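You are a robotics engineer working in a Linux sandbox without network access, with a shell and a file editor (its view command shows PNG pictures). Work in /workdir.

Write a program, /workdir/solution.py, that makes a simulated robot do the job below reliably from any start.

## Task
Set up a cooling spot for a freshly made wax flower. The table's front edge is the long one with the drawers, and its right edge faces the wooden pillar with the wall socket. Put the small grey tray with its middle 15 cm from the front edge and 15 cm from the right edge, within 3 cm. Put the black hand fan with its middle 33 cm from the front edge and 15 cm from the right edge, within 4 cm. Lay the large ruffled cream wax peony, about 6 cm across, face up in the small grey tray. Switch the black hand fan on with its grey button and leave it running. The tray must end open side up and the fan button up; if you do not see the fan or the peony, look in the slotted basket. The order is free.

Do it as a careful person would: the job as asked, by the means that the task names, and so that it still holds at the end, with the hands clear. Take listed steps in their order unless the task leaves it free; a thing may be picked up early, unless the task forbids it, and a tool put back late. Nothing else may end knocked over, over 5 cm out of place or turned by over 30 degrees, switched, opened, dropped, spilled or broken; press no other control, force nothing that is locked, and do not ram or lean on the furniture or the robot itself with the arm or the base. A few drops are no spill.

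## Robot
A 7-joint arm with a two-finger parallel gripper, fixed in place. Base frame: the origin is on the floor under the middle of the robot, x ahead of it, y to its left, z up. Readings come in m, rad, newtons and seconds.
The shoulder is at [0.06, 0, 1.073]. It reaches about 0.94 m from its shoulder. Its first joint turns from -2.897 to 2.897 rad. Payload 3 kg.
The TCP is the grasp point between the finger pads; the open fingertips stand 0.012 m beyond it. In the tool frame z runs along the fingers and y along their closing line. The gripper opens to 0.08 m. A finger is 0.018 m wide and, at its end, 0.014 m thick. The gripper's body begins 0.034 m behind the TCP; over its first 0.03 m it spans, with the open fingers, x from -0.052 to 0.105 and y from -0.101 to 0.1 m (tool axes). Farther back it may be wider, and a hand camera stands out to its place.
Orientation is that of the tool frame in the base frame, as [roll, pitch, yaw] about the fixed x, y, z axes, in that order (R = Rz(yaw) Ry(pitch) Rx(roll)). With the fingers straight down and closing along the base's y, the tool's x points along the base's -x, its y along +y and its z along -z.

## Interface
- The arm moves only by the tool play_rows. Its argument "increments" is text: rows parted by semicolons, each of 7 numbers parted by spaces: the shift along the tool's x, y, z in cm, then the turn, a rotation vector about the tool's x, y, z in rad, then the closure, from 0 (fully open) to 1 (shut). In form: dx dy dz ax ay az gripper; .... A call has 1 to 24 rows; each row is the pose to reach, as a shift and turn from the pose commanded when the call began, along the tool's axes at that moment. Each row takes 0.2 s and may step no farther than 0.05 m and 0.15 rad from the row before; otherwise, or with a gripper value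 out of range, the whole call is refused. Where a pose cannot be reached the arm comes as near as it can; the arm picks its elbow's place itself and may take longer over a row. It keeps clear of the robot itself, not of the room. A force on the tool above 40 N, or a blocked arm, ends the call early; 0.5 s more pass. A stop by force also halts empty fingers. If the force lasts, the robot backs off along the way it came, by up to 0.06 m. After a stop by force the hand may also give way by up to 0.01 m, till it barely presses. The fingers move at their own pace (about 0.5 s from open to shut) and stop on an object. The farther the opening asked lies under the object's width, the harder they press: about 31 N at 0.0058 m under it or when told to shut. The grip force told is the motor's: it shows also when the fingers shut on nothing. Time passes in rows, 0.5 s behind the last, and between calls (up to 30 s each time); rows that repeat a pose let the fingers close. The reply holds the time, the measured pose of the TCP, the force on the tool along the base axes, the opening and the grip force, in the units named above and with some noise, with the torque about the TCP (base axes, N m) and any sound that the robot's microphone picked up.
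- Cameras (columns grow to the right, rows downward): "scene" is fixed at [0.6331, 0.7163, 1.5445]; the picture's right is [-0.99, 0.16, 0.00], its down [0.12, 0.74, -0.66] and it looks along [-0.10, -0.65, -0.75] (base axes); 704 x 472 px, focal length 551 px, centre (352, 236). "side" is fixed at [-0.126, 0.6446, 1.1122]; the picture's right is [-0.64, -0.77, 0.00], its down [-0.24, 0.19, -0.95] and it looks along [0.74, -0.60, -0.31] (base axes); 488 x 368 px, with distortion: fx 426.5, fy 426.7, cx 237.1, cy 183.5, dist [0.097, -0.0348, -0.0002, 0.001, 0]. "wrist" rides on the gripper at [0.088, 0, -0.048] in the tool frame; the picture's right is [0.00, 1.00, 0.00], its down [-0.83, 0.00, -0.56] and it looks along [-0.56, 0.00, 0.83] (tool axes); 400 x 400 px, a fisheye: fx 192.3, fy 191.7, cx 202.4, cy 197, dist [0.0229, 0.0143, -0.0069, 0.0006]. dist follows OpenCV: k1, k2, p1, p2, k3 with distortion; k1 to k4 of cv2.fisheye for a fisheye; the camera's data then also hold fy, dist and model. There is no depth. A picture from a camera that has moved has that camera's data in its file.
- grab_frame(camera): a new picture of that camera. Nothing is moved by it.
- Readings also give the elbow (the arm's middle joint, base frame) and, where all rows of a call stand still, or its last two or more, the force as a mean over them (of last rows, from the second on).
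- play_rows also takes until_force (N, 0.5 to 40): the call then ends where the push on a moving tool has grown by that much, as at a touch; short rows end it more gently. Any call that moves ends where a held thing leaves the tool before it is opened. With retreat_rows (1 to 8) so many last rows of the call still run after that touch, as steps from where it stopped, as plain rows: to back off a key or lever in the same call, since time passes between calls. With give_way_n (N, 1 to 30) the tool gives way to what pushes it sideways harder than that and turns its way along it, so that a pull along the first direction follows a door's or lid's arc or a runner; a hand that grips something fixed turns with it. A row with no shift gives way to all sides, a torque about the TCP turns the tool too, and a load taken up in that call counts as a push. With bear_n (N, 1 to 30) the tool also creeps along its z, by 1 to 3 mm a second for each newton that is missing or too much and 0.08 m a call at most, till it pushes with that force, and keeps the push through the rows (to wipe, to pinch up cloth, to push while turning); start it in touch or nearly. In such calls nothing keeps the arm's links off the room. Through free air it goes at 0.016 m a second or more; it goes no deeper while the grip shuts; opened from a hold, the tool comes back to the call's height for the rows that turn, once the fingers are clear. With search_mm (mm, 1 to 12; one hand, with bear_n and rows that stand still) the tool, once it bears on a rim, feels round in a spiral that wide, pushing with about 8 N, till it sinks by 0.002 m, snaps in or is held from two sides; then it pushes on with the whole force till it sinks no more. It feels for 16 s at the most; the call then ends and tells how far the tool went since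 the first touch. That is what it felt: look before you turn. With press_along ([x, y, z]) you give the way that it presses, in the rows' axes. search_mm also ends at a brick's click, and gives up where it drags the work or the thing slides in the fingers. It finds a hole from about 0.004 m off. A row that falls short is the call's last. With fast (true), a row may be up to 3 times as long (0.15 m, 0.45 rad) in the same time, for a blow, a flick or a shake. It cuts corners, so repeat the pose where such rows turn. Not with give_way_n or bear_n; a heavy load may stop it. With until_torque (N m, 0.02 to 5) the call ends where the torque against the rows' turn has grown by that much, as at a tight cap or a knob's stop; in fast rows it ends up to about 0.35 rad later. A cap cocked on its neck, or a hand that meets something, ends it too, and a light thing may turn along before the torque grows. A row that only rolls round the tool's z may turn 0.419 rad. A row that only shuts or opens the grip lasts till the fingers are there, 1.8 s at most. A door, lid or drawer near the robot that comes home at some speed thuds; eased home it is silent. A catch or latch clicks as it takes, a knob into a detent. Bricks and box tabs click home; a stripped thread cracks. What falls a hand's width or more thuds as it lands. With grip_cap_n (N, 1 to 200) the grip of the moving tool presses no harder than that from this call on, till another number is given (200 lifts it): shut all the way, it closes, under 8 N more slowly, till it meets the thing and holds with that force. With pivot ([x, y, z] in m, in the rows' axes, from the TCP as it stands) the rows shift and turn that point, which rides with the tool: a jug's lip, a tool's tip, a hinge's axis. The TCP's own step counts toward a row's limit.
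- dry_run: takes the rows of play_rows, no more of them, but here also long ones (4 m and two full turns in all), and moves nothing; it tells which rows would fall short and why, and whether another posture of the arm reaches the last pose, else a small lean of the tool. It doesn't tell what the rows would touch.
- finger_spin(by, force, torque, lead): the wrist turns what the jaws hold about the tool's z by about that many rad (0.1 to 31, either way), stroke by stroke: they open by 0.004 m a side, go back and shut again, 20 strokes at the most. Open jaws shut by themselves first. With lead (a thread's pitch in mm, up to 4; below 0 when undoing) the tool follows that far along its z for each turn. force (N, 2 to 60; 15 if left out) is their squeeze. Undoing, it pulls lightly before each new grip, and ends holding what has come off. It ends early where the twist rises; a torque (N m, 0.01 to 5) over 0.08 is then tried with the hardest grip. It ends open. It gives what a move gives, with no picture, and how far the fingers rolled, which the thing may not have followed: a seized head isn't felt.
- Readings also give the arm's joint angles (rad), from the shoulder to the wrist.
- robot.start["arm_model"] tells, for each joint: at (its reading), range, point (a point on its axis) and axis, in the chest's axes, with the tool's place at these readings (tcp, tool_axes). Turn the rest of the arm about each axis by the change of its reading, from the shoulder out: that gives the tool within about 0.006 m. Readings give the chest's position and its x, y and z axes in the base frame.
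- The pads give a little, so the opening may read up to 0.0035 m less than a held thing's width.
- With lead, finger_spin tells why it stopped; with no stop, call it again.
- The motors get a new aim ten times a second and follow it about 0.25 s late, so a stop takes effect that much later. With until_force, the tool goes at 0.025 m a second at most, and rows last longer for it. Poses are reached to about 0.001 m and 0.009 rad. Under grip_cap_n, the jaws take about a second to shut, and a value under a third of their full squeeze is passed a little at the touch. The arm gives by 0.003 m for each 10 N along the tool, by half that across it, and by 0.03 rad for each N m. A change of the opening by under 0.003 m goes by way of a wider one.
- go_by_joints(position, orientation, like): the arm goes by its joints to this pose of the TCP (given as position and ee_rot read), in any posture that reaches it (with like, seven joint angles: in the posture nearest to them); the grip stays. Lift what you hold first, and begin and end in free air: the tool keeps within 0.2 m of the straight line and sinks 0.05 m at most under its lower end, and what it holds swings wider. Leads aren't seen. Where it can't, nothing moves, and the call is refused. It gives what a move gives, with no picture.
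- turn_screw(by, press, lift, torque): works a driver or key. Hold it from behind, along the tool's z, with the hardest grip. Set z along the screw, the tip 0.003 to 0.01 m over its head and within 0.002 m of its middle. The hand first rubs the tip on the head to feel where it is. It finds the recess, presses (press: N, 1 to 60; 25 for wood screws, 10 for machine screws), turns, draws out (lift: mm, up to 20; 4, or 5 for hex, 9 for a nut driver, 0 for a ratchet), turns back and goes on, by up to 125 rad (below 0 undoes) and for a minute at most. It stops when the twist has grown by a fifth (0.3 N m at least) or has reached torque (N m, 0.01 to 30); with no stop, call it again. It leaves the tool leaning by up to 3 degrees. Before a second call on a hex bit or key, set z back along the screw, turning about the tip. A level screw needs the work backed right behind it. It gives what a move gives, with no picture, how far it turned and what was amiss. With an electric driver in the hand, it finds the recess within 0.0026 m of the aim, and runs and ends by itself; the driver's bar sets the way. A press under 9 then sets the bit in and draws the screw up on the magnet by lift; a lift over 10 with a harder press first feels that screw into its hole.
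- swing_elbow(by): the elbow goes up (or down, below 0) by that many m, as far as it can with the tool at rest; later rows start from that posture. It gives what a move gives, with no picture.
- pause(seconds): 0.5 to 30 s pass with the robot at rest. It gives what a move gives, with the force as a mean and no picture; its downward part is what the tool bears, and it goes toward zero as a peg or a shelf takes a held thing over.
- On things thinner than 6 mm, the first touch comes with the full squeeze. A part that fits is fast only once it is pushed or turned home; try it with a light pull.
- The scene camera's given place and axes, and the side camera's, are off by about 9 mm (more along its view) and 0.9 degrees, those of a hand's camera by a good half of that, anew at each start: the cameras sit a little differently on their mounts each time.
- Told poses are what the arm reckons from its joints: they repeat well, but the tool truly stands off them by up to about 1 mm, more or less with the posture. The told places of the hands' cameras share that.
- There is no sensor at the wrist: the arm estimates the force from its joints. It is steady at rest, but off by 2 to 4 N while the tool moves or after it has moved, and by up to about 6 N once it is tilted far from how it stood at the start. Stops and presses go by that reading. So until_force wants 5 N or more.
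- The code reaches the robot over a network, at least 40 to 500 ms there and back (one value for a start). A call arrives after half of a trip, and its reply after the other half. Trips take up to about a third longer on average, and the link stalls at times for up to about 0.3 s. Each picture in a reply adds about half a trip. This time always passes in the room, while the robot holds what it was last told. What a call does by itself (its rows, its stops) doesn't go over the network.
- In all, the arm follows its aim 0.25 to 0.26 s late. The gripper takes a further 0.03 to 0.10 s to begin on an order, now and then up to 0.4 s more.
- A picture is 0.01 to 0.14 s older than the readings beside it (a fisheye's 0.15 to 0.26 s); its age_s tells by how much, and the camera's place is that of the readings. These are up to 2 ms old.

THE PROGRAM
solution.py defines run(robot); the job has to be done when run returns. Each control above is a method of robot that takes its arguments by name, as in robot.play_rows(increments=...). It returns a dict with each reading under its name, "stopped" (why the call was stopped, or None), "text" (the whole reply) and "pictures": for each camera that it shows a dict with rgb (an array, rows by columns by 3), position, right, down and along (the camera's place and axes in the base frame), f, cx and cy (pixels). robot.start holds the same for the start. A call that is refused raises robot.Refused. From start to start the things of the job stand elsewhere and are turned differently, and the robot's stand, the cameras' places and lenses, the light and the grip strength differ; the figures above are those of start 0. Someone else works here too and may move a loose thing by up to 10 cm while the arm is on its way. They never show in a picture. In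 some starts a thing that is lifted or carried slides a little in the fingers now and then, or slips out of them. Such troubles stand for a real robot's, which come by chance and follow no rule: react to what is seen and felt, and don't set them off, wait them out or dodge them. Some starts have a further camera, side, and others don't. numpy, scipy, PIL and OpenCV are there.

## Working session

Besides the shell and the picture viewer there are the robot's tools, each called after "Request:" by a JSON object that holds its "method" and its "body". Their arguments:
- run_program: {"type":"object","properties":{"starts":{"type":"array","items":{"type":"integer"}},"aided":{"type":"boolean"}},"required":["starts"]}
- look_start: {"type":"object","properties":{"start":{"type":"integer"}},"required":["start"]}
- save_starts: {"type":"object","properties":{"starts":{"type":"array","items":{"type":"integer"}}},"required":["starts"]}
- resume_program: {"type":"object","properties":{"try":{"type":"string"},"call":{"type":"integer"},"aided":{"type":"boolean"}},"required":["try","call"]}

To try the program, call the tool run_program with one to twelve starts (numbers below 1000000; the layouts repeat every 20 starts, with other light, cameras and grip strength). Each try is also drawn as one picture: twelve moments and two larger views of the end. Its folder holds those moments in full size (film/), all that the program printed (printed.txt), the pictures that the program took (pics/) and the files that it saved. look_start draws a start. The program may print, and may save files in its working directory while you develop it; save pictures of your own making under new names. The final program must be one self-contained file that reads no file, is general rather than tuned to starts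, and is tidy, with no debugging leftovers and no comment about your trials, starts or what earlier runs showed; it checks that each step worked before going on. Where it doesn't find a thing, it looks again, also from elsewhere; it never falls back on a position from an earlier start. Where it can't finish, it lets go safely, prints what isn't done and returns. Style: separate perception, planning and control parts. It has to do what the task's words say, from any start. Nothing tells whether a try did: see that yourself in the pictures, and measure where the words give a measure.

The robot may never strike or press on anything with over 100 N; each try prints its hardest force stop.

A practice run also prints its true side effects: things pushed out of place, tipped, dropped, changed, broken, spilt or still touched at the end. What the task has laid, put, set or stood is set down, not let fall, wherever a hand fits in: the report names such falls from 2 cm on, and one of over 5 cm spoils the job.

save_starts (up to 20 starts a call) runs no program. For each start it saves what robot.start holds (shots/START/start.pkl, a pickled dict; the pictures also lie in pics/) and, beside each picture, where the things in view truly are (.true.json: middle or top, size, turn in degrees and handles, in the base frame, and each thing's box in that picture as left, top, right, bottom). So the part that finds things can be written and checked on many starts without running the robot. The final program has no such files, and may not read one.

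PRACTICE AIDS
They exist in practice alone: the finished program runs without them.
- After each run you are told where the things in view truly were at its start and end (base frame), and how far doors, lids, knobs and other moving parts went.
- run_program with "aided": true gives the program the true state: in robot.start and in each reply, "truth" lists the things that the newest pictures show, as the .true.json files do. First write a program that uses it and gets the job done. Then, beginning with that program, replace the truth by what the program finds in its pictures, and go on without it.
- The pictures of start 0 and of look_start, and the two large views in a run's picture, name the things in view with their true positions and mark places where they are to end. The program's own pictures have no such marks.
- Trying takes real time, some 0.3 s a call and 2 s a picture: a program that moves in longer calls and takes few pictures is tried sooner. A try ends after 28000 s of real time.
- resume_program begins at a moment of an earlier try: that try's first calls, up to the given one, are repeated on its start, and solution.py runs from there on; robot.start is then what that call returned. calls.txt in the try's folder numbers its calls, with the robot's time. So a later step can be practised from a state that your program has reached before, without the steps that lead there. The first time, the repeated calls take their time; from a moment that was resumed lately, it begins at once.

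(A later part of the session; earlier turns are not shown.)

Request:
{"method": "run_program", "body": {"starts": [22,23,26,29,30,31], "aided": true}}

```text
start 22: the program ran to its end; ended at 2967 s after 1524 calls; force stops 5, the hardest at 45 N; side effects: none; picture: runs/011_start22/film.png
truly, at the start (base frame, m): small weighing tray middle [0.491, 0.48, 0.766], turned -109.0 degrees; white desk top top [0.49, 0.35, 0.76], turned -90.0 degrees; black hand fan middle [0.801, 0.342, 0.831], turned -103.0 degrees; large wax peony middle [0.799, 0.229, 0.826], turned -70.0 degrees; small weighing tray top [0.491, 0.48, 0.763], turned -109.0 degrees; small five-petal silicone mould middle [0.76, 0.242, 0.798], turned -90.0 degrees; stick box middle [0.76, 0.273, 0.775], turned -90.0 degrees; wick tab box middle [0.812, 0.229, 0.788], turned -90.0 degrees
truly, at the end (base frame, m): small weighing tray middle [0.429, 0.307, 0.766], turned -108.0 degrees; white desk top top [0.49, 0.35, 0.76], turned -90.0 degrees; black hand fan middle [0.648, 0.246, 0.783], turned -111.0 degrees; large wax peony middle [0.43, 0.299, 0.778], turned -3.0 degrees; small weighing tray top [0.429, 0.307, 0.763], turned -108.0 degrees; black hand fan button middle [0.65, 0.252, 0.781], slid to -0.0 (shut 0.0, open 0.002); black hand fan rotor middle [0.666, 0.293, 0.796], turned to 0.0 degrees (shut 0.0, open 360.0); tare button middle [0.45, 0.554, 0.783], slid to -0.0 (shut 0.0, open 0.002); blue hand fan button middle [0.76, 0.343, 0.808], slid to -0.0 (shut 0.0, open 0.002); scale power button middle [0.556, 0.555, 0.784], slid to -0.0 (shut 0.0, open 0.002); seven-petal silicone mould middle [0.634, 0.498, 0.771], turned -75.0 degrees; blue hand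 fan rotor middle [0.753, 0.39, 0.803], turned to -0.0 degrees (shut 0.0, open 360.0); blue hand fan middle [0.759, 0.351, 0.792], turned -81.0 degrees; small five-petal silicone mould middle [0.763, 0.25, 0.798], turned -94.0 degrees; stick box middle [0.761, 0.276, 0.775], turned -90.0 degrees; slotted basket middle [0.782, 0.313, 0.795], turned -90.0 degrees
truly, parts that move: scale power button slides from 0 (shut) to 2 (open) mm: -0 at the start, -0 to -0 on the way, -0 at the end; tare button slides from 0 (shut) to 2 (open) mm: -0 at the start, -0 to -0 on the way, -0 at the end; blue hand fan rotor turns from 0 (shut) to 360 (open) degrees: 0 at the start, 0 to 0 on the way, -0 at the end; black hand fan rotor turns from 0 (shut) to 360 (open) degrees: 0 at the start, 0 to 0 on the way, 0 at the end; blue hand fan button slides from 0 (shut) to 2 (open) mm: -0 at the start, -0 to -0 on the way, -0 at the end; black hand fan button slides from 0 (shut) to 2 (open) mm: -0 at the start, -0 to -0 on the way, -0 at the end; lockable drawer slides from 0 (shut) to 330 (open) mm: 0 at the start, 0 to 0 on the way, 0 at the end
place_fan: dev drop
place_fan: stopped in row 5: the held thing left the tool; the commanded pose is now the measured one
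place_fan: no clear way to look there
place_fan: no clear way to look there
place_fan: no clear way to look there
place_fan: no clear way to look there
place_peony: stopped in row 11: the force on the tool passed its limit at 40 N (the readings are from after the stop); the commanded pose is now the measured one
place_peony: the peony is no longer seen where it was
place_peony: stopped in row 3: the force on the tool passed its limit at 40 N (the readings are from after the stop); the commanded pose is now the measured one
place_peony: stopped in row 5: the force on the tool passed its limit at 45 N (the readings are from after the stop); the commanded pose is now the measured one
place_peony: stopped in row 3: the force on the tool passed its limit at 40 N (the readings are from after the stop); the commanded pose is now the measured one
place_peony: stopped in row 4: the force on the tool passed its limit at 40 N (the readings are from after the stop); the commanded pose is now the measured one
start_fan: no clear way to press the button
start_fan: no clear way to press the button
start_fan: no clear way to press the button
start_fan: no clear way to press the button
start_fan: no clear way to press the button
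start_fan: no clear way to press the button
place_peony: dev drop
place_peony: the peony is no longer seen where it was
place_peony: the peony is no longer seen where it was
start_fan: the fan was not found
start_fan: the fan was not found
start_fan: the fan was not found
start_fan: the fan was not found
start_fan: the fan was not found
start_fan: the fan was not found
place_fan: the fan was not found
place_fan: the fan was not found
place_fan: the fan was not found
place_fan: the fan was not found
place_fan: the fan was not found
place_fan: the fan was not found
start_fan: the fan was not found
start_fan: the fan was not found
start_fan: the fan was not found
start_fan: the fan was not found
start_fan: the fan was not found
start_fan: the fan was not found
Not done: the fan in its place; the fan running

start 23: the program ran to its end; ended at 500 s after 364 calls; force stops 0; side effects: none; picture: runs/011_start23/film.png
truly, at the start (base frame, m): small weighing tray middle [0.482, 0.407, 0.766], turned -109.0 degrees; white desk top top [0.49, 0.3, 0.76], turned -90.0 degrees; black hand fan middle [0.801, 0.292, 0.831], turned -103.0 degrees; large wax peony middle [0.799, 0.179, 0.826], turned -70.0 degrees; small weighing tray top [0.482, 0.407, 0.763], turned -109.0 degrees
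truly, at the end (base frame, m): small weighing tray middle [0.427, 0.251, 0.766], turned -109.0 degrees; white desk top top [0.49, 0.3, 0.76], turned -90.0 degrees; black hand fan middle [0.612, 0.258, 0.783], turned -100.0 degrees; large wax peony middle [0.43, 0.258, 0.778], turned 48.0 degrees; small weighing tray top [0.427, 0.251, 0.763], turned -109.0 degrees; black hand fan button middle [0.612, 0.264, 0.781], slid to -0.0 (shut 0.0, open 0.002); black hand fan rotor middle [0.62, 0.308, 0.796], turned to -0.0 degrees (shut 0.0, open 360.0); tare button middle [0.45, 0.504, 0.783], slid to -0.0 (shut 0.0, open 0.002); blue hand fan button middle [0.757, 0.293, 0.808], slid to -0.0 (shut 0.0, open 0.002); scale power button middle [0.556, 0.505, 0.784], slid to -0.0 (shut 0.0, open 0.002); seven-petal silicone mould middle [0.634, 0.448, 0.771], turned -75.0 degrees; blue hand fan rotor middle [0.751, 0.34, 0.803], turned to -0.1 degrees (shut 0.0, open 360.0); blue hand fan middle [0.756, 0.301, 0.792], turned -82.0 degrees; small five-petal silicone mould middle [0.759, 0.192, 0.798], turned -90.0 degrees; stick box middle [0.759, 0.223, 0.775], turned -90.0 degrees; slotted basket middle [0.781, 0.262, 0.795], turned -90.0 degrees
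truly, parts that move: tare button slides from 0 (shut) to 2 (open) mm: -0 at the start, -0 to -0 on the way, -0 at the end; scale power button slides from 0 (shut) to 2 (open) mm: -0 at the start, -0 to -0 on the way, -0 at the end; drawer lock turns from 0 (shut) to 90 (open) degrees: -0 at the start, -0 to -0 on the way, -0 at the end; blue hand fan rotor turns from 0 (shut) to 360 (open) degrees: 0 at the start, -0.1 to 0 on the way, -0.1 at the end; blue hand fan button slides from 0 (shut) to 2 (open) mm: -0 at the start, -0 to -0 on the way, -0 at the end; black hand fan button slides from 0 (shut) to 2 (open) mm: -0 at the start, -0 to -0 on the way, -0 at the end; black hand fan rotor turns from 0 (shut) to 360 (open) degrees: 0 at the start, 0 to 0 on the way, -0 at the end; lockable drawer slides from 0 (shut) to 330 (open) mm: 0 at the start, 0 to 0 on the way, 0 at the end
place_fan: dev drop
place_peony: dev drop
start_fan: the fan is no longer seen where it was
All done.

start 26: the program ran to its end; ended at 3239 s after 1861 calls; force stops 0; side effects: wax peony tipped; wax peony was dropped, not set down; black fan was dropped, not set down; black hand fan was let fall 7 cm into its place; picture: runs/011_start26/film.png
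truly, at the start (base frame, m): small weighing tray middle [0.517, 0.41, 0.766], turned -109.0 degrees; white desk top top [0.49, 0.3, 0.76], turned -90.0 degrees; black hand fan middle [0.801, 0.292, 0.831], turned -103.0 degrees; large wax peony middle [0.799, 0.179, 0.826], turned -70.0 degrees; small weighing tray top [0.517, 0.41, 0.763], turned -109.0 degrees; small five-petal silicone mould middle [0.76, 0.192, 0.798], turned -90.0 degrees; tare button middle [0.45, 0.504, 0.783], slid to -0.0 (shut 0.0, open 0.002)
truly, at the end (base frame, m): small weighing tray middle [0.432, 0.26, 0.766], turned -110.0 degrees; white desk top top [0.49, 0.3, 0.76], turned -90.0 degrees; black hand fan middle [0.61, 0.296, 0.782], turned -95.0 degrees; large wax peony middle [0.606, 0.177, 0.773], turned 34.0 degrees; small weighing tray top [0.432, 0.26, 0.763], turned -110.0 degrees; tare button middle [0.45, 0.504, 0.783], slid to -0.0 (shut 0.0, open 0.002); scale power button middle [0.556, 0.505, 0.784], slid to -0.0 (shut 0.0, open 0.002); seven-petal silicone mould middle [0.634, 0.448, 0.771], turned -75.0 degrees; blue hand fan rotor middle [0.759, 0.335, 0.803], turned to 0.0 degrees (shut 0.0, open 360.0); small five-petal silicone mould middle [0.759, 0.192, 0.798], turned -90.0 degrees; blue hand fan middle [0.761, 0.296, 0.792], turned -87.0 degrees; stick box middle [0.759, 0.223, 0.775], turned -90.0 degrees; slotted basket middle [0.781, 0.262, 0.795], turned -90.0 degrees; wick box middle [0.812, 0.293, 0.786], turned -91.0 degrees; wick tab box middle [0.811, 0.185, 0.788], turned -91.0 degrees; digital scale middle [0.5, 0.603, 0.78], turned 0.0 degrees
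truly, parts that move: tare button slides from 0 (shut) to 2 (open) mm: -0 at the start, -0 to -0 on the way, -0 at the end; scale power button slides from 0 (shut) to 2 (open) mm: -0 at the start, -0 to -0 on the way, -0 at the end; drawer lock turns from 0 (shut) to 90 (open) degrees: -0 at the start, -0 to -0 on the way, -0 at the end; blue hand fan rotor turns from 0 (shut) to 360 (open) degrees: 0 at the start, 0 to 0 on the way, 0 at the end; blue hand fan button slides from 0 (shut) to 2 (open) mm: -0 at the start, -0 to -0 on the way, -0 at the end; black hand fan button slides from 0 (shut) to 2 (open) mm: -0 at the start, -0 to -0 on the way, -0 at the end; black hand fan rotor turns from 0 (shut) to 360 (open) degrees: 0 at the start, -0.5 to 0 on the way, -0.5 at the end; lockable drawer slides from 0 (shut) to 330 (open) mm: 0 at the start, 0 to 0 on the way, 0 at the end
place_fan: stopped in row 5: the held thing left the tool; the commanded pose is now the measured one
place_fan: dev drop
place_fan: the fan was not found
place_fan: the fan was not found
place_fan: the fan was not found
place_fan: the fan was not found
place_peony: dev drop
place_peony: no clear way to grip the peony
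place_peony: no clear way to grip the peony
place_peony: no clear way to grip the peony
place_peony: no clear way to grip the peony
place_peony: no clear way to grip the peony
start_fan: the fan was not found
start_fan: the fan was not found
start_fan: the fan was not found
start_fan: the fan was not found
start_fan: the fan was not found
start_fan: the fan was not found
place_fan: the fan was not found
place_fan: the fan was not found
place_fan: the fan was not found
place_fan: the fan was not found
place_fan: the fan was not found
place_fan: the fan was not found
place_peony: no clear way to grip the peony
place_peony: no clear way to grip the peony
place_peony: no clear way to grip the peony
place_peony: no clear way to grip the peony
place_peony: no clear way to grip the peony
place_peony: no clear way to grip the peony
start_fan: the fan was not found
start_fan: the fan was not found
start_fan: the fan was not found
start_fan: the fan was not found
start_fan: the fan was not found
start_fan: the fan was not found
place_fan: the fan was not found
place_fan: the fan was not found
place_fan: the fan was not found
place_fan: the fan was not found
place_fan: the fan was not found
place_fan: the fan was not found
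place_peony: no clear way to grip the peony
place_peony: no clear way to grip the peony
place_peony: no clear way to grip the peony
place_peony: no clear way to grip the peony
place_peony: no clear way to grip the peony
place_peony: no clear way to grip the peony
start_fan: the fan was not found
start_fan: the fan was not found
start_fan: the fan was not found
start_fan: the fan was not found
start_fan: the fan was not found
start_fan: the fan was not found
Not done: the fan in its place; the peony in the tray; the fan running

start 29: the program ran to its end; ended at 591 s after 354 calls; force stops 0; side effects: none; picture: runs/011_start29/film.png
truly, at the start (base frame, m): small weighing tray middle [0.498, 0.375, 0.766], turned -109.0 degrees; white desk top top [0.49, 0.25, 0.76], turned -90.0 degrees; black hand fan middle [0.801, 0.242, 0.831], turned -103.0 degrees; large wax peony middle [0.799, 0.129, 0.826], turned -70.0 degrees; small weighing tray top [0.498, 0.375, 0.763], turned -109.0 degrees; black hand fan button middle [0.802, 0.248, 0.829], slid to -0.0 (shut 0.0, open 0.002); small five-petal silicone mould middle [0.76, 0.142, 0.798], turned -90.0 degrees; stick box middle [0.76, 0.173, 0.775], turned -90.0 degrees; blue hand fan button middle [0.762, 0.237, 0.808], slid to -0.0 (shut 0.0, open 0.002); wick tab box middle [0.812, 0.129, 0.788], turned -90.0 degrees; slotted basket middle [0.781, 0.212, 0.795], turned -90.0 degrees; blue hand fan middle [0.761, 0.246, 0.792], turned -87.0 degrees; blue hand fan rotor middle [0.759, 0.285, 0.803], turned to 0.0 degrees (shut 0.0, open 360.0)
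truly, at the end (base frame, m): small weighing tray middle [0.432, 0.206, 0.766], turned -110.0 degrees; white desk top top [0.49, 0.25, 0.76], turned -90.0 degrees; black hand fan middle [0.611, 0.207, 0.783], turned -111.0 degrees; large wax peony middle [0.432, 0.205, 0.778], turned -11.0 degrees; small weighing tray top [0.432, 0.206, 0.763], turned -110.0 degrees; black hand fan button middle [0.613, 0.212, 0.781], slid to -0.0 (shut 0.0, open 0.002); black hand fan rotor middle [0.629, 0.254, 0.796], turned to 2016254.1 degrees (shut 0.0, open 360.0); tare button middle [0.45, 0.454, 0.783], slid to -0.0 (shut 0.0, open 0.002); blue hand fan button middle [0.761, 0.238, 0.808], slid to -0.0 (shut 0.0, open 0.002); seven-petal silicone mould middle [0.634, 0.398, 0.771], turned -75.0 degrees; scale power button middle [0.556, 0.455, 0.784], slid to -0.0 (shut 0.0, open 0.002); blue hand fan rotor middle [0.759, 0.285, 0.803], turned to 0.0 degrees (shut 0.0, open 360.0); small five-petal silicone mould middle [0.759, 0.142, 0.798], turned -90.0 degrees; blue hand fan middle [0.761, 0.246, 0.792], turned -87.0 degrees; stick box middle [0.759, 0.173, 0.775], turned -90.0 degrees; slotted basket middle [0.781, 0.212, 0.795], turned -90.0 degrees
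truly, parts that move: black hand fan button slides from 0 (shut) to 2 (open) mm: -0 at the start, -0 to 1 on the way, -0 at the end; blue hand fan button slides from 0 (shut) to 2 (open) mm: -0 at the start, -0 to -0 on the way, -0 at the end; blue hand fan rotor turns from 0 (shut) to 360 (open) degrees: 0 at the start, 0 to 0 on the way, 0 at the end; tare button slides from 0 (shut) to 2 (open) mm: -0 at the start, -0 to -0 on the way, -0 at the end; scale power button slides from 0 (shut) to 2 (open) mm: -0 at the start, -0 to -0 on the way, -0 at the end; black hand fan rotor turns from 0 (shut) to 360 (open) degrees: 0 at the start, -0.1 to 2.01625e+06 on the way, 2.01625e+06 at the end; drawer lock turns from 0 (shut) to 90 (open) degrees: -0 at the start, -0 to -0 on the way, -0 at the end; lockable drawer slides from 0 (shut) to 330 (open) mm: 0 at the start, 0 to 0 on the way, 0 at the end
place_fan: stopped in row 5: the held thing left the tool; the commanded pose is now the measured one
place_fan: dev drop
place_peony: dev drop
place_peony: the peony is no longer seen where it was
All done.

start 30: the program ran to its end; ended at 441 s after 268 calls; force stops 0; side effects: none; picture: runs/011_start30/film.png
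truly, at the start (base frame, m): small weighing tray middle [0.511, 0.367, 0.766], turned -109.0 degrees; white desk top top [0.49, 0.25, 0.76], turned -90.0 degrees; black hand fan middle [0.801, 0.242, 0.831], turned -103.0 degrees; large wax peony middle [0.799, 0.129, 0.826], turned -70.0 degrees; small weighing tray top [0.511, 0.367, 0.763], turned -109.0 degrees; black hand fan button middle [0.802, 0.247, 0.829], slid to -0.0 (shut 0.0, open 0.002); tare button middle [0.45, 0.454, 0.783], slid to -0.0 (shut 0.0, open 0.002); scale power button middle [0.556, 0.455, 0.784], slid to -0.0 (shut 0.0, open 0.002); seven-petal silicone mould middle [0.634, 0.398, 0.771], turned -75.0 degrees; blue hand fan button middle [0.762, 0.237, 0.808], slid to -0.0 (shut 0.0, open 0.002); blue hand fan rotor middle [0.759, 0.285, 0.803], turned to 0.0 degrees (shut 0.0, open 360.0); blue hand fan middle [0.761, 0.246, 0.792], turned -87.0 degrees; small five-petal silicone mould middle [0.76, 0.142, 0.798], turned -90.0 degrees; stick box middle [0.76, 0.173, 0.775], turned -90.0 degrees; black hand fan rotor middle [0.812, 0.291, 0.844], turned to 0.0 degrees (shut 0.0, open 360.0); slotted basket middle [0.781, 0.212, 0.795], turned -90.0 degrees
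truly, at the end (base frame, m): small weighing tray middle [0.427, 0.211, 0.766], turned -109.0 degrees; white desk top top [0.49, 0.25, 0.76], turned -90.0 degrees; black hand fan middle [0.613, 0.224, 0.783], turned -116.0 degrees; large wax peony middle [0.426, 0.214, 0.778], turned 50.0 degrees; small weighing tray top [0.427, 0.211, 0.763], turned -109.0 degrees; black hand fan button middle [0.616, 0.23, 0.781], slid to -0.0 (shut 0.0, open 0.002); black hand fan rotor middle [0.635, 0.27, 0.796], turned to 2102480.4 degrees (shut 0.0, open 360.0); tare button middle [0.45, 0.454, 0.783], slid to -0.0 (shut 0.0, open 0.002); blue hand fan button middle [0.762, 0.237, 0.808], slid to -0.0 (shut 0.0, open 0.002); scale power button middle [0.556, 0.455, 0.784], slid to -0.0 (shut 0.0, open 0.002); seven-petal silicone mould middle [0.634, 0.398, 0.771], turned -75.0 degrees; blue hand fan rotor middle [0.759, 0.285, 0.803], turned to 0.0 degrees (shut 0.0, open 360.0); small five-petal silicone mould middle [0.76, 0.142, 0.798], turned -90.0 degrees; blue hand fan middle [0.761, 0.246, 0.792], turned -87.0 degrees; stick box middle [0.76, 0.173, 0.775], turned -90.0 degrees; slotted basket middle [0.781, 0.212, 0.795], turned -90.0 degrees
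truly, parts that move: black hand fan button slides from 0 (shut) to 2 (open) mm: -0 at the start, -0 to 1.3 on the way, -0 at the end; tare button slides from 0 (shut) to 2 (open) mm: -0 at the start, -0 to -0 on the way, -0 at the end; scale power button slides from 0 (shut) to 2 (open) mm: -0 at the start, -0 to -0 on the way, -0 at the end; blue hand fan button slides from 0 (shut) to 2 (open) mm: -0 at the start, -0 to -0 on the way, -0 at the end; blue hand fan rotor turns from 0 (shut) to 360 (open) degrees: 0 at the start, 0 to 0 on the way, 0 at the end; black hand fan rotor turns from 0 (shut) to 360 (open) degrees: 0 at the start, 0 to 2.10248e+06 on the way, 2.10248e+06 at the end; lockable drawer slides from 0 (shut) to 330 (open) mm: 0 at the start, 0 to 0 on the way, 0 at the end
place_fan: dev drop
place_peony: dev drop
All done.

start 31: the program ran to its end; ended at 414 s after 291 calls; force stops 0; side effects: black fan was dropped, not set down; black hand fan was let fall 8 cm into its place; picture: runs/011_start31/film.png
truly, at the start (base frame, m): small weighing tray middle [0.488, 0.384, 0.766], turned -109.0 degrees; white desk top top [0.49, 0.3, 0.76], turned -90.0 degrees; black hand fan middle [0.801, 0.292, 0.831], turned -103.0 degrees; large wax peony middle [0.799, 0.179, 0.826], turned -70.0 degrees; small weighing tray top [0.488, 0.384, 0.763], turned -109.0 degrees; black hand fan button middle [0.802, 0.297, 0.829], slid to -0.0 (shut 0.0, open 0.002); small five-petal silicone mould middle [0.76, 0.192, 0.798], turned -90.0 degrees; blue hand fan button middle [0.762, 0.287, 0.808], slid to -0.0 (shut 0.0, open 0.002); tare button middle [0.45, 0.504, 0.783], slid to -0.0 (shut 0.0, open 0.002); seven-petal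 silicone mould middle [0.634, 0.448, 0.771], turned -75.0 degrees; stick box middle [0.76, 0.223, 0.775], turned -90.0 degrees; blue hand fan rotor middle [0.759, 0.335, 0.803], turned to 0.0 degrees (shut 0.0, open 360.0); blue hand fan middle [0.761, 0.296, 0.792], turned -87.0 degrees; scale power button middle [0.556, 0.505, 0.784], slid to -0.0 (shut 0.0, open 0.002); slotted basket middle [0.781, 0.262, 0.795], turned -90.0 degrees; wick tab box middle [0.812, 0.179, 0.788], turned -90.0 degrees
truly, at the end (base frame, m): small weighing tray middle [0.431, 0.258, 0.766], turned -110.0 degrees; white desk top top [0.49, 0.3, 0.76], turned -90.0 degrees; black hand fan middle [0.613, 0.258, 0.783], turned -109.0 degrees; large wax peony middle [0.434, 0.254, 0.778], turned 5.0 degrees; small weighing tray top [0.431, 0.258, 0.763], turned -110.0 degrees; black hand fan button middle [0.615, 0.263, 0.781], slid to -0.0 (shut 0.0, open 0.002); black hand fan rotor middle [0.63, 0.305, 0.796], turned to 1656231.9 degrees (shut 0.0, open 360.0); tare button middle [0.45, 0.504, 0.783], slid to -0.0 (shut 0.0, open 0.002); blue hand fan button middle [0.762, 0.287, 0.808], slid to -0.0 (shut 0.0, open 0.002); seven-petal silicone mould middle [0.634, 0.448, 0.771], turned -75.0 degrees; scale power button middle [0.556, 0.505, 0.784], slid to -0.0 (shut 0.0, open 0.002); blue hand fan rotor middle [0.759, 0.335, 0.803], turned to 0.0 degrees (shut 0.0, open 360.0); small five-petal silicone mould middle [0.76, 0.192, 0.798], turned -90.0 degrees; blue hand fan middle [0.761, 0.296, 0.792], turned -87.0 degrees; stick box middle [0.76, 0.223, 0.775], turned -90.0 degrees; slotted basket middle [0.781, 0.262, 0.795], turned -90.0 degrees
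truly, parts that move: black hand fan button slides from 0 (shut) to 2 (open) mm: -0 at the start, -0 to 1 on the way, -0 at the end; blue hand fan button slides from 0 (shut) to 2 (open) mm: -0 at the start, -0 to -0 on the way, -0 at the end; tare button slides from 0 (shut) to 2 (open) mm: -0 at the start, -0 to -0 on the way, -0 at the end; blue hand fan rotor turns from 0 (shut) to 360 (open) degrees: 0 at the start, 0 to 0 on the way, 0 at the end; scale power button slides from 0 (shut) to 2 (open) mm: -0 at the start, -0 to -0 on the way, -0 at the end; black hand fan rotor turns from 0 (shut) to 360 (open) degrees: 0 at the start, 0 to 1.65623e+06 on the way, 1.65623e+06 at the end; lockable drawer slides from 0 (shut) to 330 (open) mm: 0 at the start, 0 to 0 on the way, 0 at the end
place_fan: dev drop
place_peony: dev drop
All done.
```

```bash
cd /workdir && cat build.sh show.sh && wc -l src/*.py && cat src/p0_head.py src/p1a_view.py
```

```text
#!/bin/sh
# ./build.sh [dev extras...]  -> solution.py
cd /workdir; cat src/p*.py "$@" > solution.py; python3 -m py_compile solution.py
#!/bin/sh
# brief view of a try's log
grep -v '^  [0-9]' /workdir/runs/$1/out.txt | grep -v '^== look\|^   fit 3\|^== _release\|^== still\|^== fan_runs' | sed 's/ cal .*//' | cut -c1-170 | uniq
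  185 src/p0_head.py
  122 src/p1a_view.py
   80 src/p1b_pattern.py
  154 src/p1c_find.py
  323 src/p2_plan.py
   75 src/p3_ctrl.py
  276 src/p4_job.py
 1215 total
"""Set up a cooling spot: place the tray and the hand fan, lay the peony in the tray, start the fan.

Parts: sizes and geometry, perception, planning, control, and the job that ties them together.
Lengths are in metres and angles in radians, in the base frame unless said otherwise.
"""
import itertools

import cv2
import numpy as np
from scipy import ndimage
from scipy.optimize import least_squares
from scipy.spatial.transform import Rotation

# ======================================================================================
# Sizes and geometry
# ======================================================================================

# The table's frame stands on its front right corner: x runs away from the front edge,
# y away from the right edge.
TABLE_HEIGHT = 0.76
PARTITION_X, PARTITION_THICKNESS, PARTITION_HEIGHT = 0.573, 0.018, 0.24
TRAY_GOAL, FAN_GOAL = (0.15, 0.15, 0.0), (0.33, 0.15, 0.0)
WORK_AREA, CELL, CLUTTER_HEIGHT = (PARTITION_X, 0.65), 0.003, 0.04
CELLS = np.moveaxis(np.mgrid[:WORK_AREA[0]:CELL, :WORK_AREA[1]:CELL, :1], 0, -1)[:, :, 0]

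# A thing's frame stands under its middle, with x along its length.
BASKET_SIZE, BASKET_CORNER, BASKET_WALL = (0.246, 0.134, 0.07), 0.02, 0.004
BASKET_FILL = 0.06
TRAY_SIZE, TRAY_CORNER, TRAY_WALL, TRAY_FLOOR = (0.098, 0.066, 0.0115), 0.008, 0.005, 0.003
PEONY_RADIUS, PEONY_BASE_RADIUS, PEONY_HEIGHT, PEONY_WIDEST_AT = 0.023, 0.015, 0.028, 0.007
HEAD_X, HEAD_RADIUS, HEAD_HEIGHT = 0.0503, 0.0275, 0.047
HANDLE_END, HANDLE_WIDTH, HANDLE_HEIGHT = -0.078, 0.031, 0.021
HUB_RADIUS, GRILLE_RADIUS = 0.0112, 0.0228
BUTTON = (0.0053, 0.0, 0.022)

FULL_GAP, FINGERTIP, FINGER_THICKNESS, FINGER_WIDTH = 0.08, 0.012, 0.014, 0.018
UP = np.array([0.0, 0.0, 1.0])
FINGERS_DOWN = np.diag([-1.0, 1.0, -1.0])


class Trouble(Exception):
    """A step did not work out."""


class Frame:
    """A place and a set of axes."""

    def __init__(self, origin, axes):
        self.origin, self.axes = np.array(origin, float), np.array(axes, float)

    @classmethod
    def level(cls, origin, yaw=0.0):
        return cls(origin, Rotation.from_euler("z", yaw).as_matrix())

    @property
    def yaw(self):
        return np.arctan2(self.axes[1, 0], self.axes[0, 0])

    @property
    def tilt(self):
        return np.arccos(np.clip(self.axes[2, 2], -1, 1))

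    def to_base(self, points):
        return np.asarray(points) @ self.axes.T + self.origin

    def to_local(self, points):
        return (np.asarray(points) - self.origin) @ self.axes

    def inverse(self):
        return Frame(-self.origin @ self.axes, self.axes.T)

    def moved(self, step):
        """This frame after a shift and a turn (six numbers) along its own axes."""
        return self @ Frame(step[:3], Rotation.from_rotvec(step[3:]).as_matrix())

    def step_to(self, other):
        turn = Rotation.from_matrix(self.axes.T @ other.axes).as_rotvec()
        return np.r_[self.to_local(other.origin), turn]

    def __matmul__(self, other):
        return Frame(self.to_base(other.origin), self.axes @ other.axes)


def wrap(angle):
    return (angle + np.pi) % (2 * np.pi) - np.pi


def angles(first, last, step):
    """A range given in degrees, both ends included."""
    return np.radians(np.arange(first, last + 1, step))


def unit(vectors):
    return vectors / (np.linalg.norm(vectors, axis=-1, keepdims=True) + 1e-12)


def level_distance(a, b):
    return float(np.hypot(a[0] - b[0], a[1] - b[1]))


def tool_frame(pose):
    """The frame of a hand pose [x, y, z, yaw, roll, lean].

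    With all angles zero the fingers point down; a positive lean lowers the hand's camera.
    """
    turn = Rotation.from_euler("ZXY", [pose[3], pose[4], -pose[5]])
    return Frame(pose[:3], turn.as_matrix() @ FINGERS_DOWN)


def hand_pose(frame, near_yaw):
    yaw, roll, pitch = Rotation.from_matrix(frame.axes @ FINGERS_DOWN).as_euler("ZXY")
    return np.r_[frame.origin, near_yaw + wrap(yaw - near_yaw), roll, -pitch]


def shifted(pose, shift):
    return pose + np.r_[shift, 0.0, 0.0, 0.0]


def subdivided(start, way, shift, turn):
    """Poses along the way that lie no more than `shift` and `turn` apart."""
    poses = []
    for a, b in zip([start, *way], way):
        count = int(max(np.linalg.norm((b - a)[:3]) / shift, np.linalg.norm((b - a)[3:]) / turn)) + 1
        poses += list(np.linspace(a, b, count + 1)[1:])
    return poses


def ring_points(middle, radius, count=30):
    turns = np.linspace(0, 2 * np.pi, count, endpoint=False)
    return middle + radius * np.c_[np.cos(turns), np.sin(turns), np.zeros(count)]


def box_points(low, high, spacing=0.006):
    """Points on the faces of a box."""
    axes = [np.linspace(a, b, int(np.ceil((b - a) / spacing)) + 1) for a, b in zip(low, high)]
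    grid = np.stack(np.meshgrid(*axes), -1).reshape(-1, 3)
    return grid[(np.isclose(grid, low) | np.isclose(grid, high)).any(1)]


def box_distance(points, low, high):
    beyond = np.maximum(np.asarray(low) - points, points - np.asarray(high))
    return np.linalg.norm(np.maximum(beyond, 0), axis=-1) + np.minimum(beyond.max(-1), 0)


def outline_distance(points, size, corner):
    """Level distance from a rounded rectangle, negative inside."""
    half = np.array(size[:2]) / 2 - corner
    return box_distance(points[..., :2], -half, half) - corner


def column_distance(beside, above):
    return (np.hypot(np.maximum(beside, 0), np.maximum(above, 0))
            + np.minimum(np.maximum(beside, above), 0))


CAMERA_MOUNT = Frame([0.088, 0, -0.048], [[0, -0.828, -0.561], [1, 0, 0], [0, -0.561, 0.828]])
HAND_BODY = np.vstack([
    box_points((-0.018, -0.096, -0.045), (0.018, 0.096, -0.034)),
    box_points((-0.022, -0.101, -0.075), (0.022, 0.101, -0.045), 0.015),
    box_points((-0.032, -0.104, -0.115), (0.032, 0.104, -0.075), 0.02),
    box_points((-0.052, -0.017, -0.1), (-0.03, 0.017, -0.045), 0.01),
    box_points((-0.055, -0.055, -0.27), (0.055, 0.055, -0.11), 0.03),
    CAMERA_MOUNT.to_base(box_points((-0.013, -0.013, -0.027), (0.013, 0.013, -0.002))),
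])
SHAPES = {
    "basket": box_points((-0.5, -0.5, 0), (0.5, 0.5, 1), 1) * BASKET_SIZE,
    "tray": box_points((-0.5, -0.5, 0), (0.5, 0.5, 1), 0.2) * TRAY_SIZE,
    "fan": np.vstack([
        box_points((HANDLE_END, -HANDLE_WIDTH / 2, 0), (HEAD_X, HANDLE_WIDTH / 2, HANDLE_HEIGHT)),
        *[ring_points((HEAD_X, 0, z), HEAD_RADIUS) for z in (0, HEAD_HEIGHT / 2, HEAD_HEIGHT)]]),
    "peony": np.vstack([ring_points(z * UP, radius) for z, radius in (
        (0, PEONY_BASE_RADIUS), (PEONY_WIDEST_AT, PEONY_RADIUS), (0.02, 0.0175), (PEONY_HEIGHT, 0.007))]),
}
FINGER = np.vstack([
    box_points((-FINGER_WIDTH / 2, 0, -0.005), (FINGER_WIDTH / 2, FINGER_THICKNESS, FINGERTIP), 0.004),
    box_points((-0.01, 0.012, -0.015), (0.01, 0.02, -0.014)),
    box_points((-0.011, 0.012, -0.034), (0.011, 0.026, -0.023)),
])


def finger_points(gap):
    finger = FINGER + [0, gap / 2, 0]
    return np.vstack([finger, finger * [1, -1, 1]])


# ======================================================================================
# Perception
# ======================================================================================

class View:
    """A picture and the camera that took it. `hand` lists the parts that hide the room, as points."""

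    def __init__(self, picture, hand=()):
        axes = np.transpose([picture["right"], picture["down"], picture["along"]])
        self.told = self.frame = Frame(picture["position"], Rotation.from_matrix(axes).as_matrix())
        self.focal = np.array([picture["f"], picture.get("fy", picture["f"])])
        self.centre = np.array([picture["cx"], picture["cy"]])
        self.fisheye = picture.get("model") == "fisheye"
        bends = list(picture.get("dist", [0.0] * 5))
        self.bends = [1.0] + (bends if self.fisheye else bends[:2] + bends[4:])
        self.rgb = np.ascontiguousarray(picture["rgb"], np.uint8)
        self.valid = self._unhidden(hand)
        self.tones = self._tones()

    def _unhidden(self, hand):
        """1 where the picture shows the room: inside the lens's circle and clear of the hand."""
        valid = np.ones(self.rgb.shape[:2], np.uint8)
        if hand:
            rays = self.rays(np.dstack(np.indices(valid.shape)[::-1]))
            across, _, along = np.moveaxis(rays @ CAMERA_MOUNT.axes.T, -1, 0)
            valid[(rays[..., 2] < 0.44) | (along < -0.25 * across)] = 0
        for part in hand:
            cv2.fillConvexPoly(valid, self.outline(part), 0)
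        return cv2.erode(valid, np.ones((13, 13), np.uint8))

    def _tones(self):
        """Logarithmic maps, free of the colour cast and zero for plain white; NaN where hidden."""
        logs = np.log(cv2.GaussianBlur(self.rgb.astype(np.float32), (0, 0), 0.7) + 8)
        shown = logs[(self.valid > 0) & (self.rgb.max(2) < 250)]
        light = shown.mean(1)
        logs -= np.median(shown[light >= np.percentile(light, 70)], 0)
        detail = abs(logs - cv2.GaussianBlur(logs, (0, 0), 1.5)).mean(2)
        maps = np.dstack([logs, cv2.dilate(detail, np.ones((3, 3), np.uint8))])
        maps[self.valid == 0] = np.nan
        red, green, blue, detail = cv2.split(maps)
        return {"light": green, "blue": blue, "detail": detail,
                "not navy": np.maximum(red, blue - 0.4),
                "cream": np.clip(green - blue - 3 * np.maximum(red - green - 0.08, 0), 0, 0.25)}

    def project(self, points):
        seen = self.frame.to_local(points)
        aside = np.hypot(seen[..., 0], seen[..., 1]) + 1e-9
        if self.fisheye:
            spread = np.minimum(np.arctan2(aside, seen[..., 2]), 1.6)
        else:
            spread = np.minimum(aside / np.maximum(seen[..., 2], 1e-6), 1.2)
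        spread = spread * np.polynomial.polynomial.polyval(spread ** 2, self.bends)
        return seen[..., :2] * (spread / aside)[..., None] * self.focal + self.centre

    def rays(self, pixels):
        """The directions, in the camera's axes, in which these pixels look."""
        offset = (np.asarray(pixels, float) - self.centre) / self.focal
        bent = spread = np.linalg.norm(offset, axis=-1, keepdims=True)
        for _ in range(6):
            spread = bent / np.polynomial.polynomial.polyval(spread ** 2, self.bends)
        angle = spread if self.fisheye else np.arctan(spread)
        return np.concatenate([unit(offset) * np.sin(angle), np.cos(angle)], -1)

    def outline(self, points):
        return cv2.convexHull(self.project(points).round().astype(np.int32))

    def tone_at(self, tone, points):
        """The tone that shows at these points of the room, NaN where they are out of sight."""
        pixels = self.project(points).reshape(-1, 2).astype(np.float32)
        block = np.pad(pixels, ((0, -len(pixels) % 1024), (0, 0))).reshape(-1, 1024, 2)
        values = cv2.remap(self.tones[tone], block, None, cv2.INTER_LINEAR, borderValue=np.nan)
        return values.ravel()[:len(pixels)].reshape(np.shape(points)[:-1])


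class Calibration:
    """Finds how the hand's camera sits off its told place: the rays to matched features must meet."""

    ENOUGH_VIEWS = 24

    def __init__(self):
        self.error = np.zeros(6)
        self.features, self.pairs = [], []

    def learn(self, views):
        if len(self.features) < self.ENOUGH_VIEWS:
            for view in views:
                self._match(view)
            for tolerance in (8, 3, 1):
                self.error = least_squares(self._misses, self.error, loss="cauchy",
                                           f_scale=tolerance, x_scale=0.005).x

    def correct(self, views):
        for view in views:
            view.frame = view.told.moved(self.error)

    def _match(self, view):
        grey = cv2.cvtColor(view.rgb, cv2.COLOR_RGB2GRAY)
        sift = cv2.SIFT_create(1200, contrastThreshold=0.015, enable_precise_upscale=True)
        keys, looks = sift.detectAndCompute(grey, view.valid)
        if len(keys) < 3:
            return
        rays = view.rays([key.pt for key in keys])
        for other, other_rays, other_looks in self.features:
            if np.linalg.norm(other.origin - view.told.origin) > 0.02:
                matches = [best for best, second in cv2.BFMatcher().knnMatch(looks, other_looks, 2)
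                           if best.distance < 0.75 * second.distance]
                self.pairs.append((view.told, rays[[match.queryIdx for match in matches]],
                                   other, other_rays[[match.trainIdx for match in matches]]))
        self.features.append((view.told, rays, looks))

    def _misses(self, error):
        offset = Frame.level(np.zeros(3)).moved(error)
        found = [error / np.repeat([0.004, 0.008], 3)]
        for first, rays_a, second, rays_b in self.pairs:
            first, second = first @ offset, second @ offset
            base = unit(second.origin - first.origin)
            plane_a = np.cross(base, rays_a @ first.axes.T)
            plane_b = np.cross(base, rays_b @ second.axes.T)
            weight = np.sqrt((plane_a ** 2 + plane_b ** 2).sum(1))
            found.append(np.cross(plane_a, plane_b) @ base / weight / 0.002)
        return np.concatenate(found)
```

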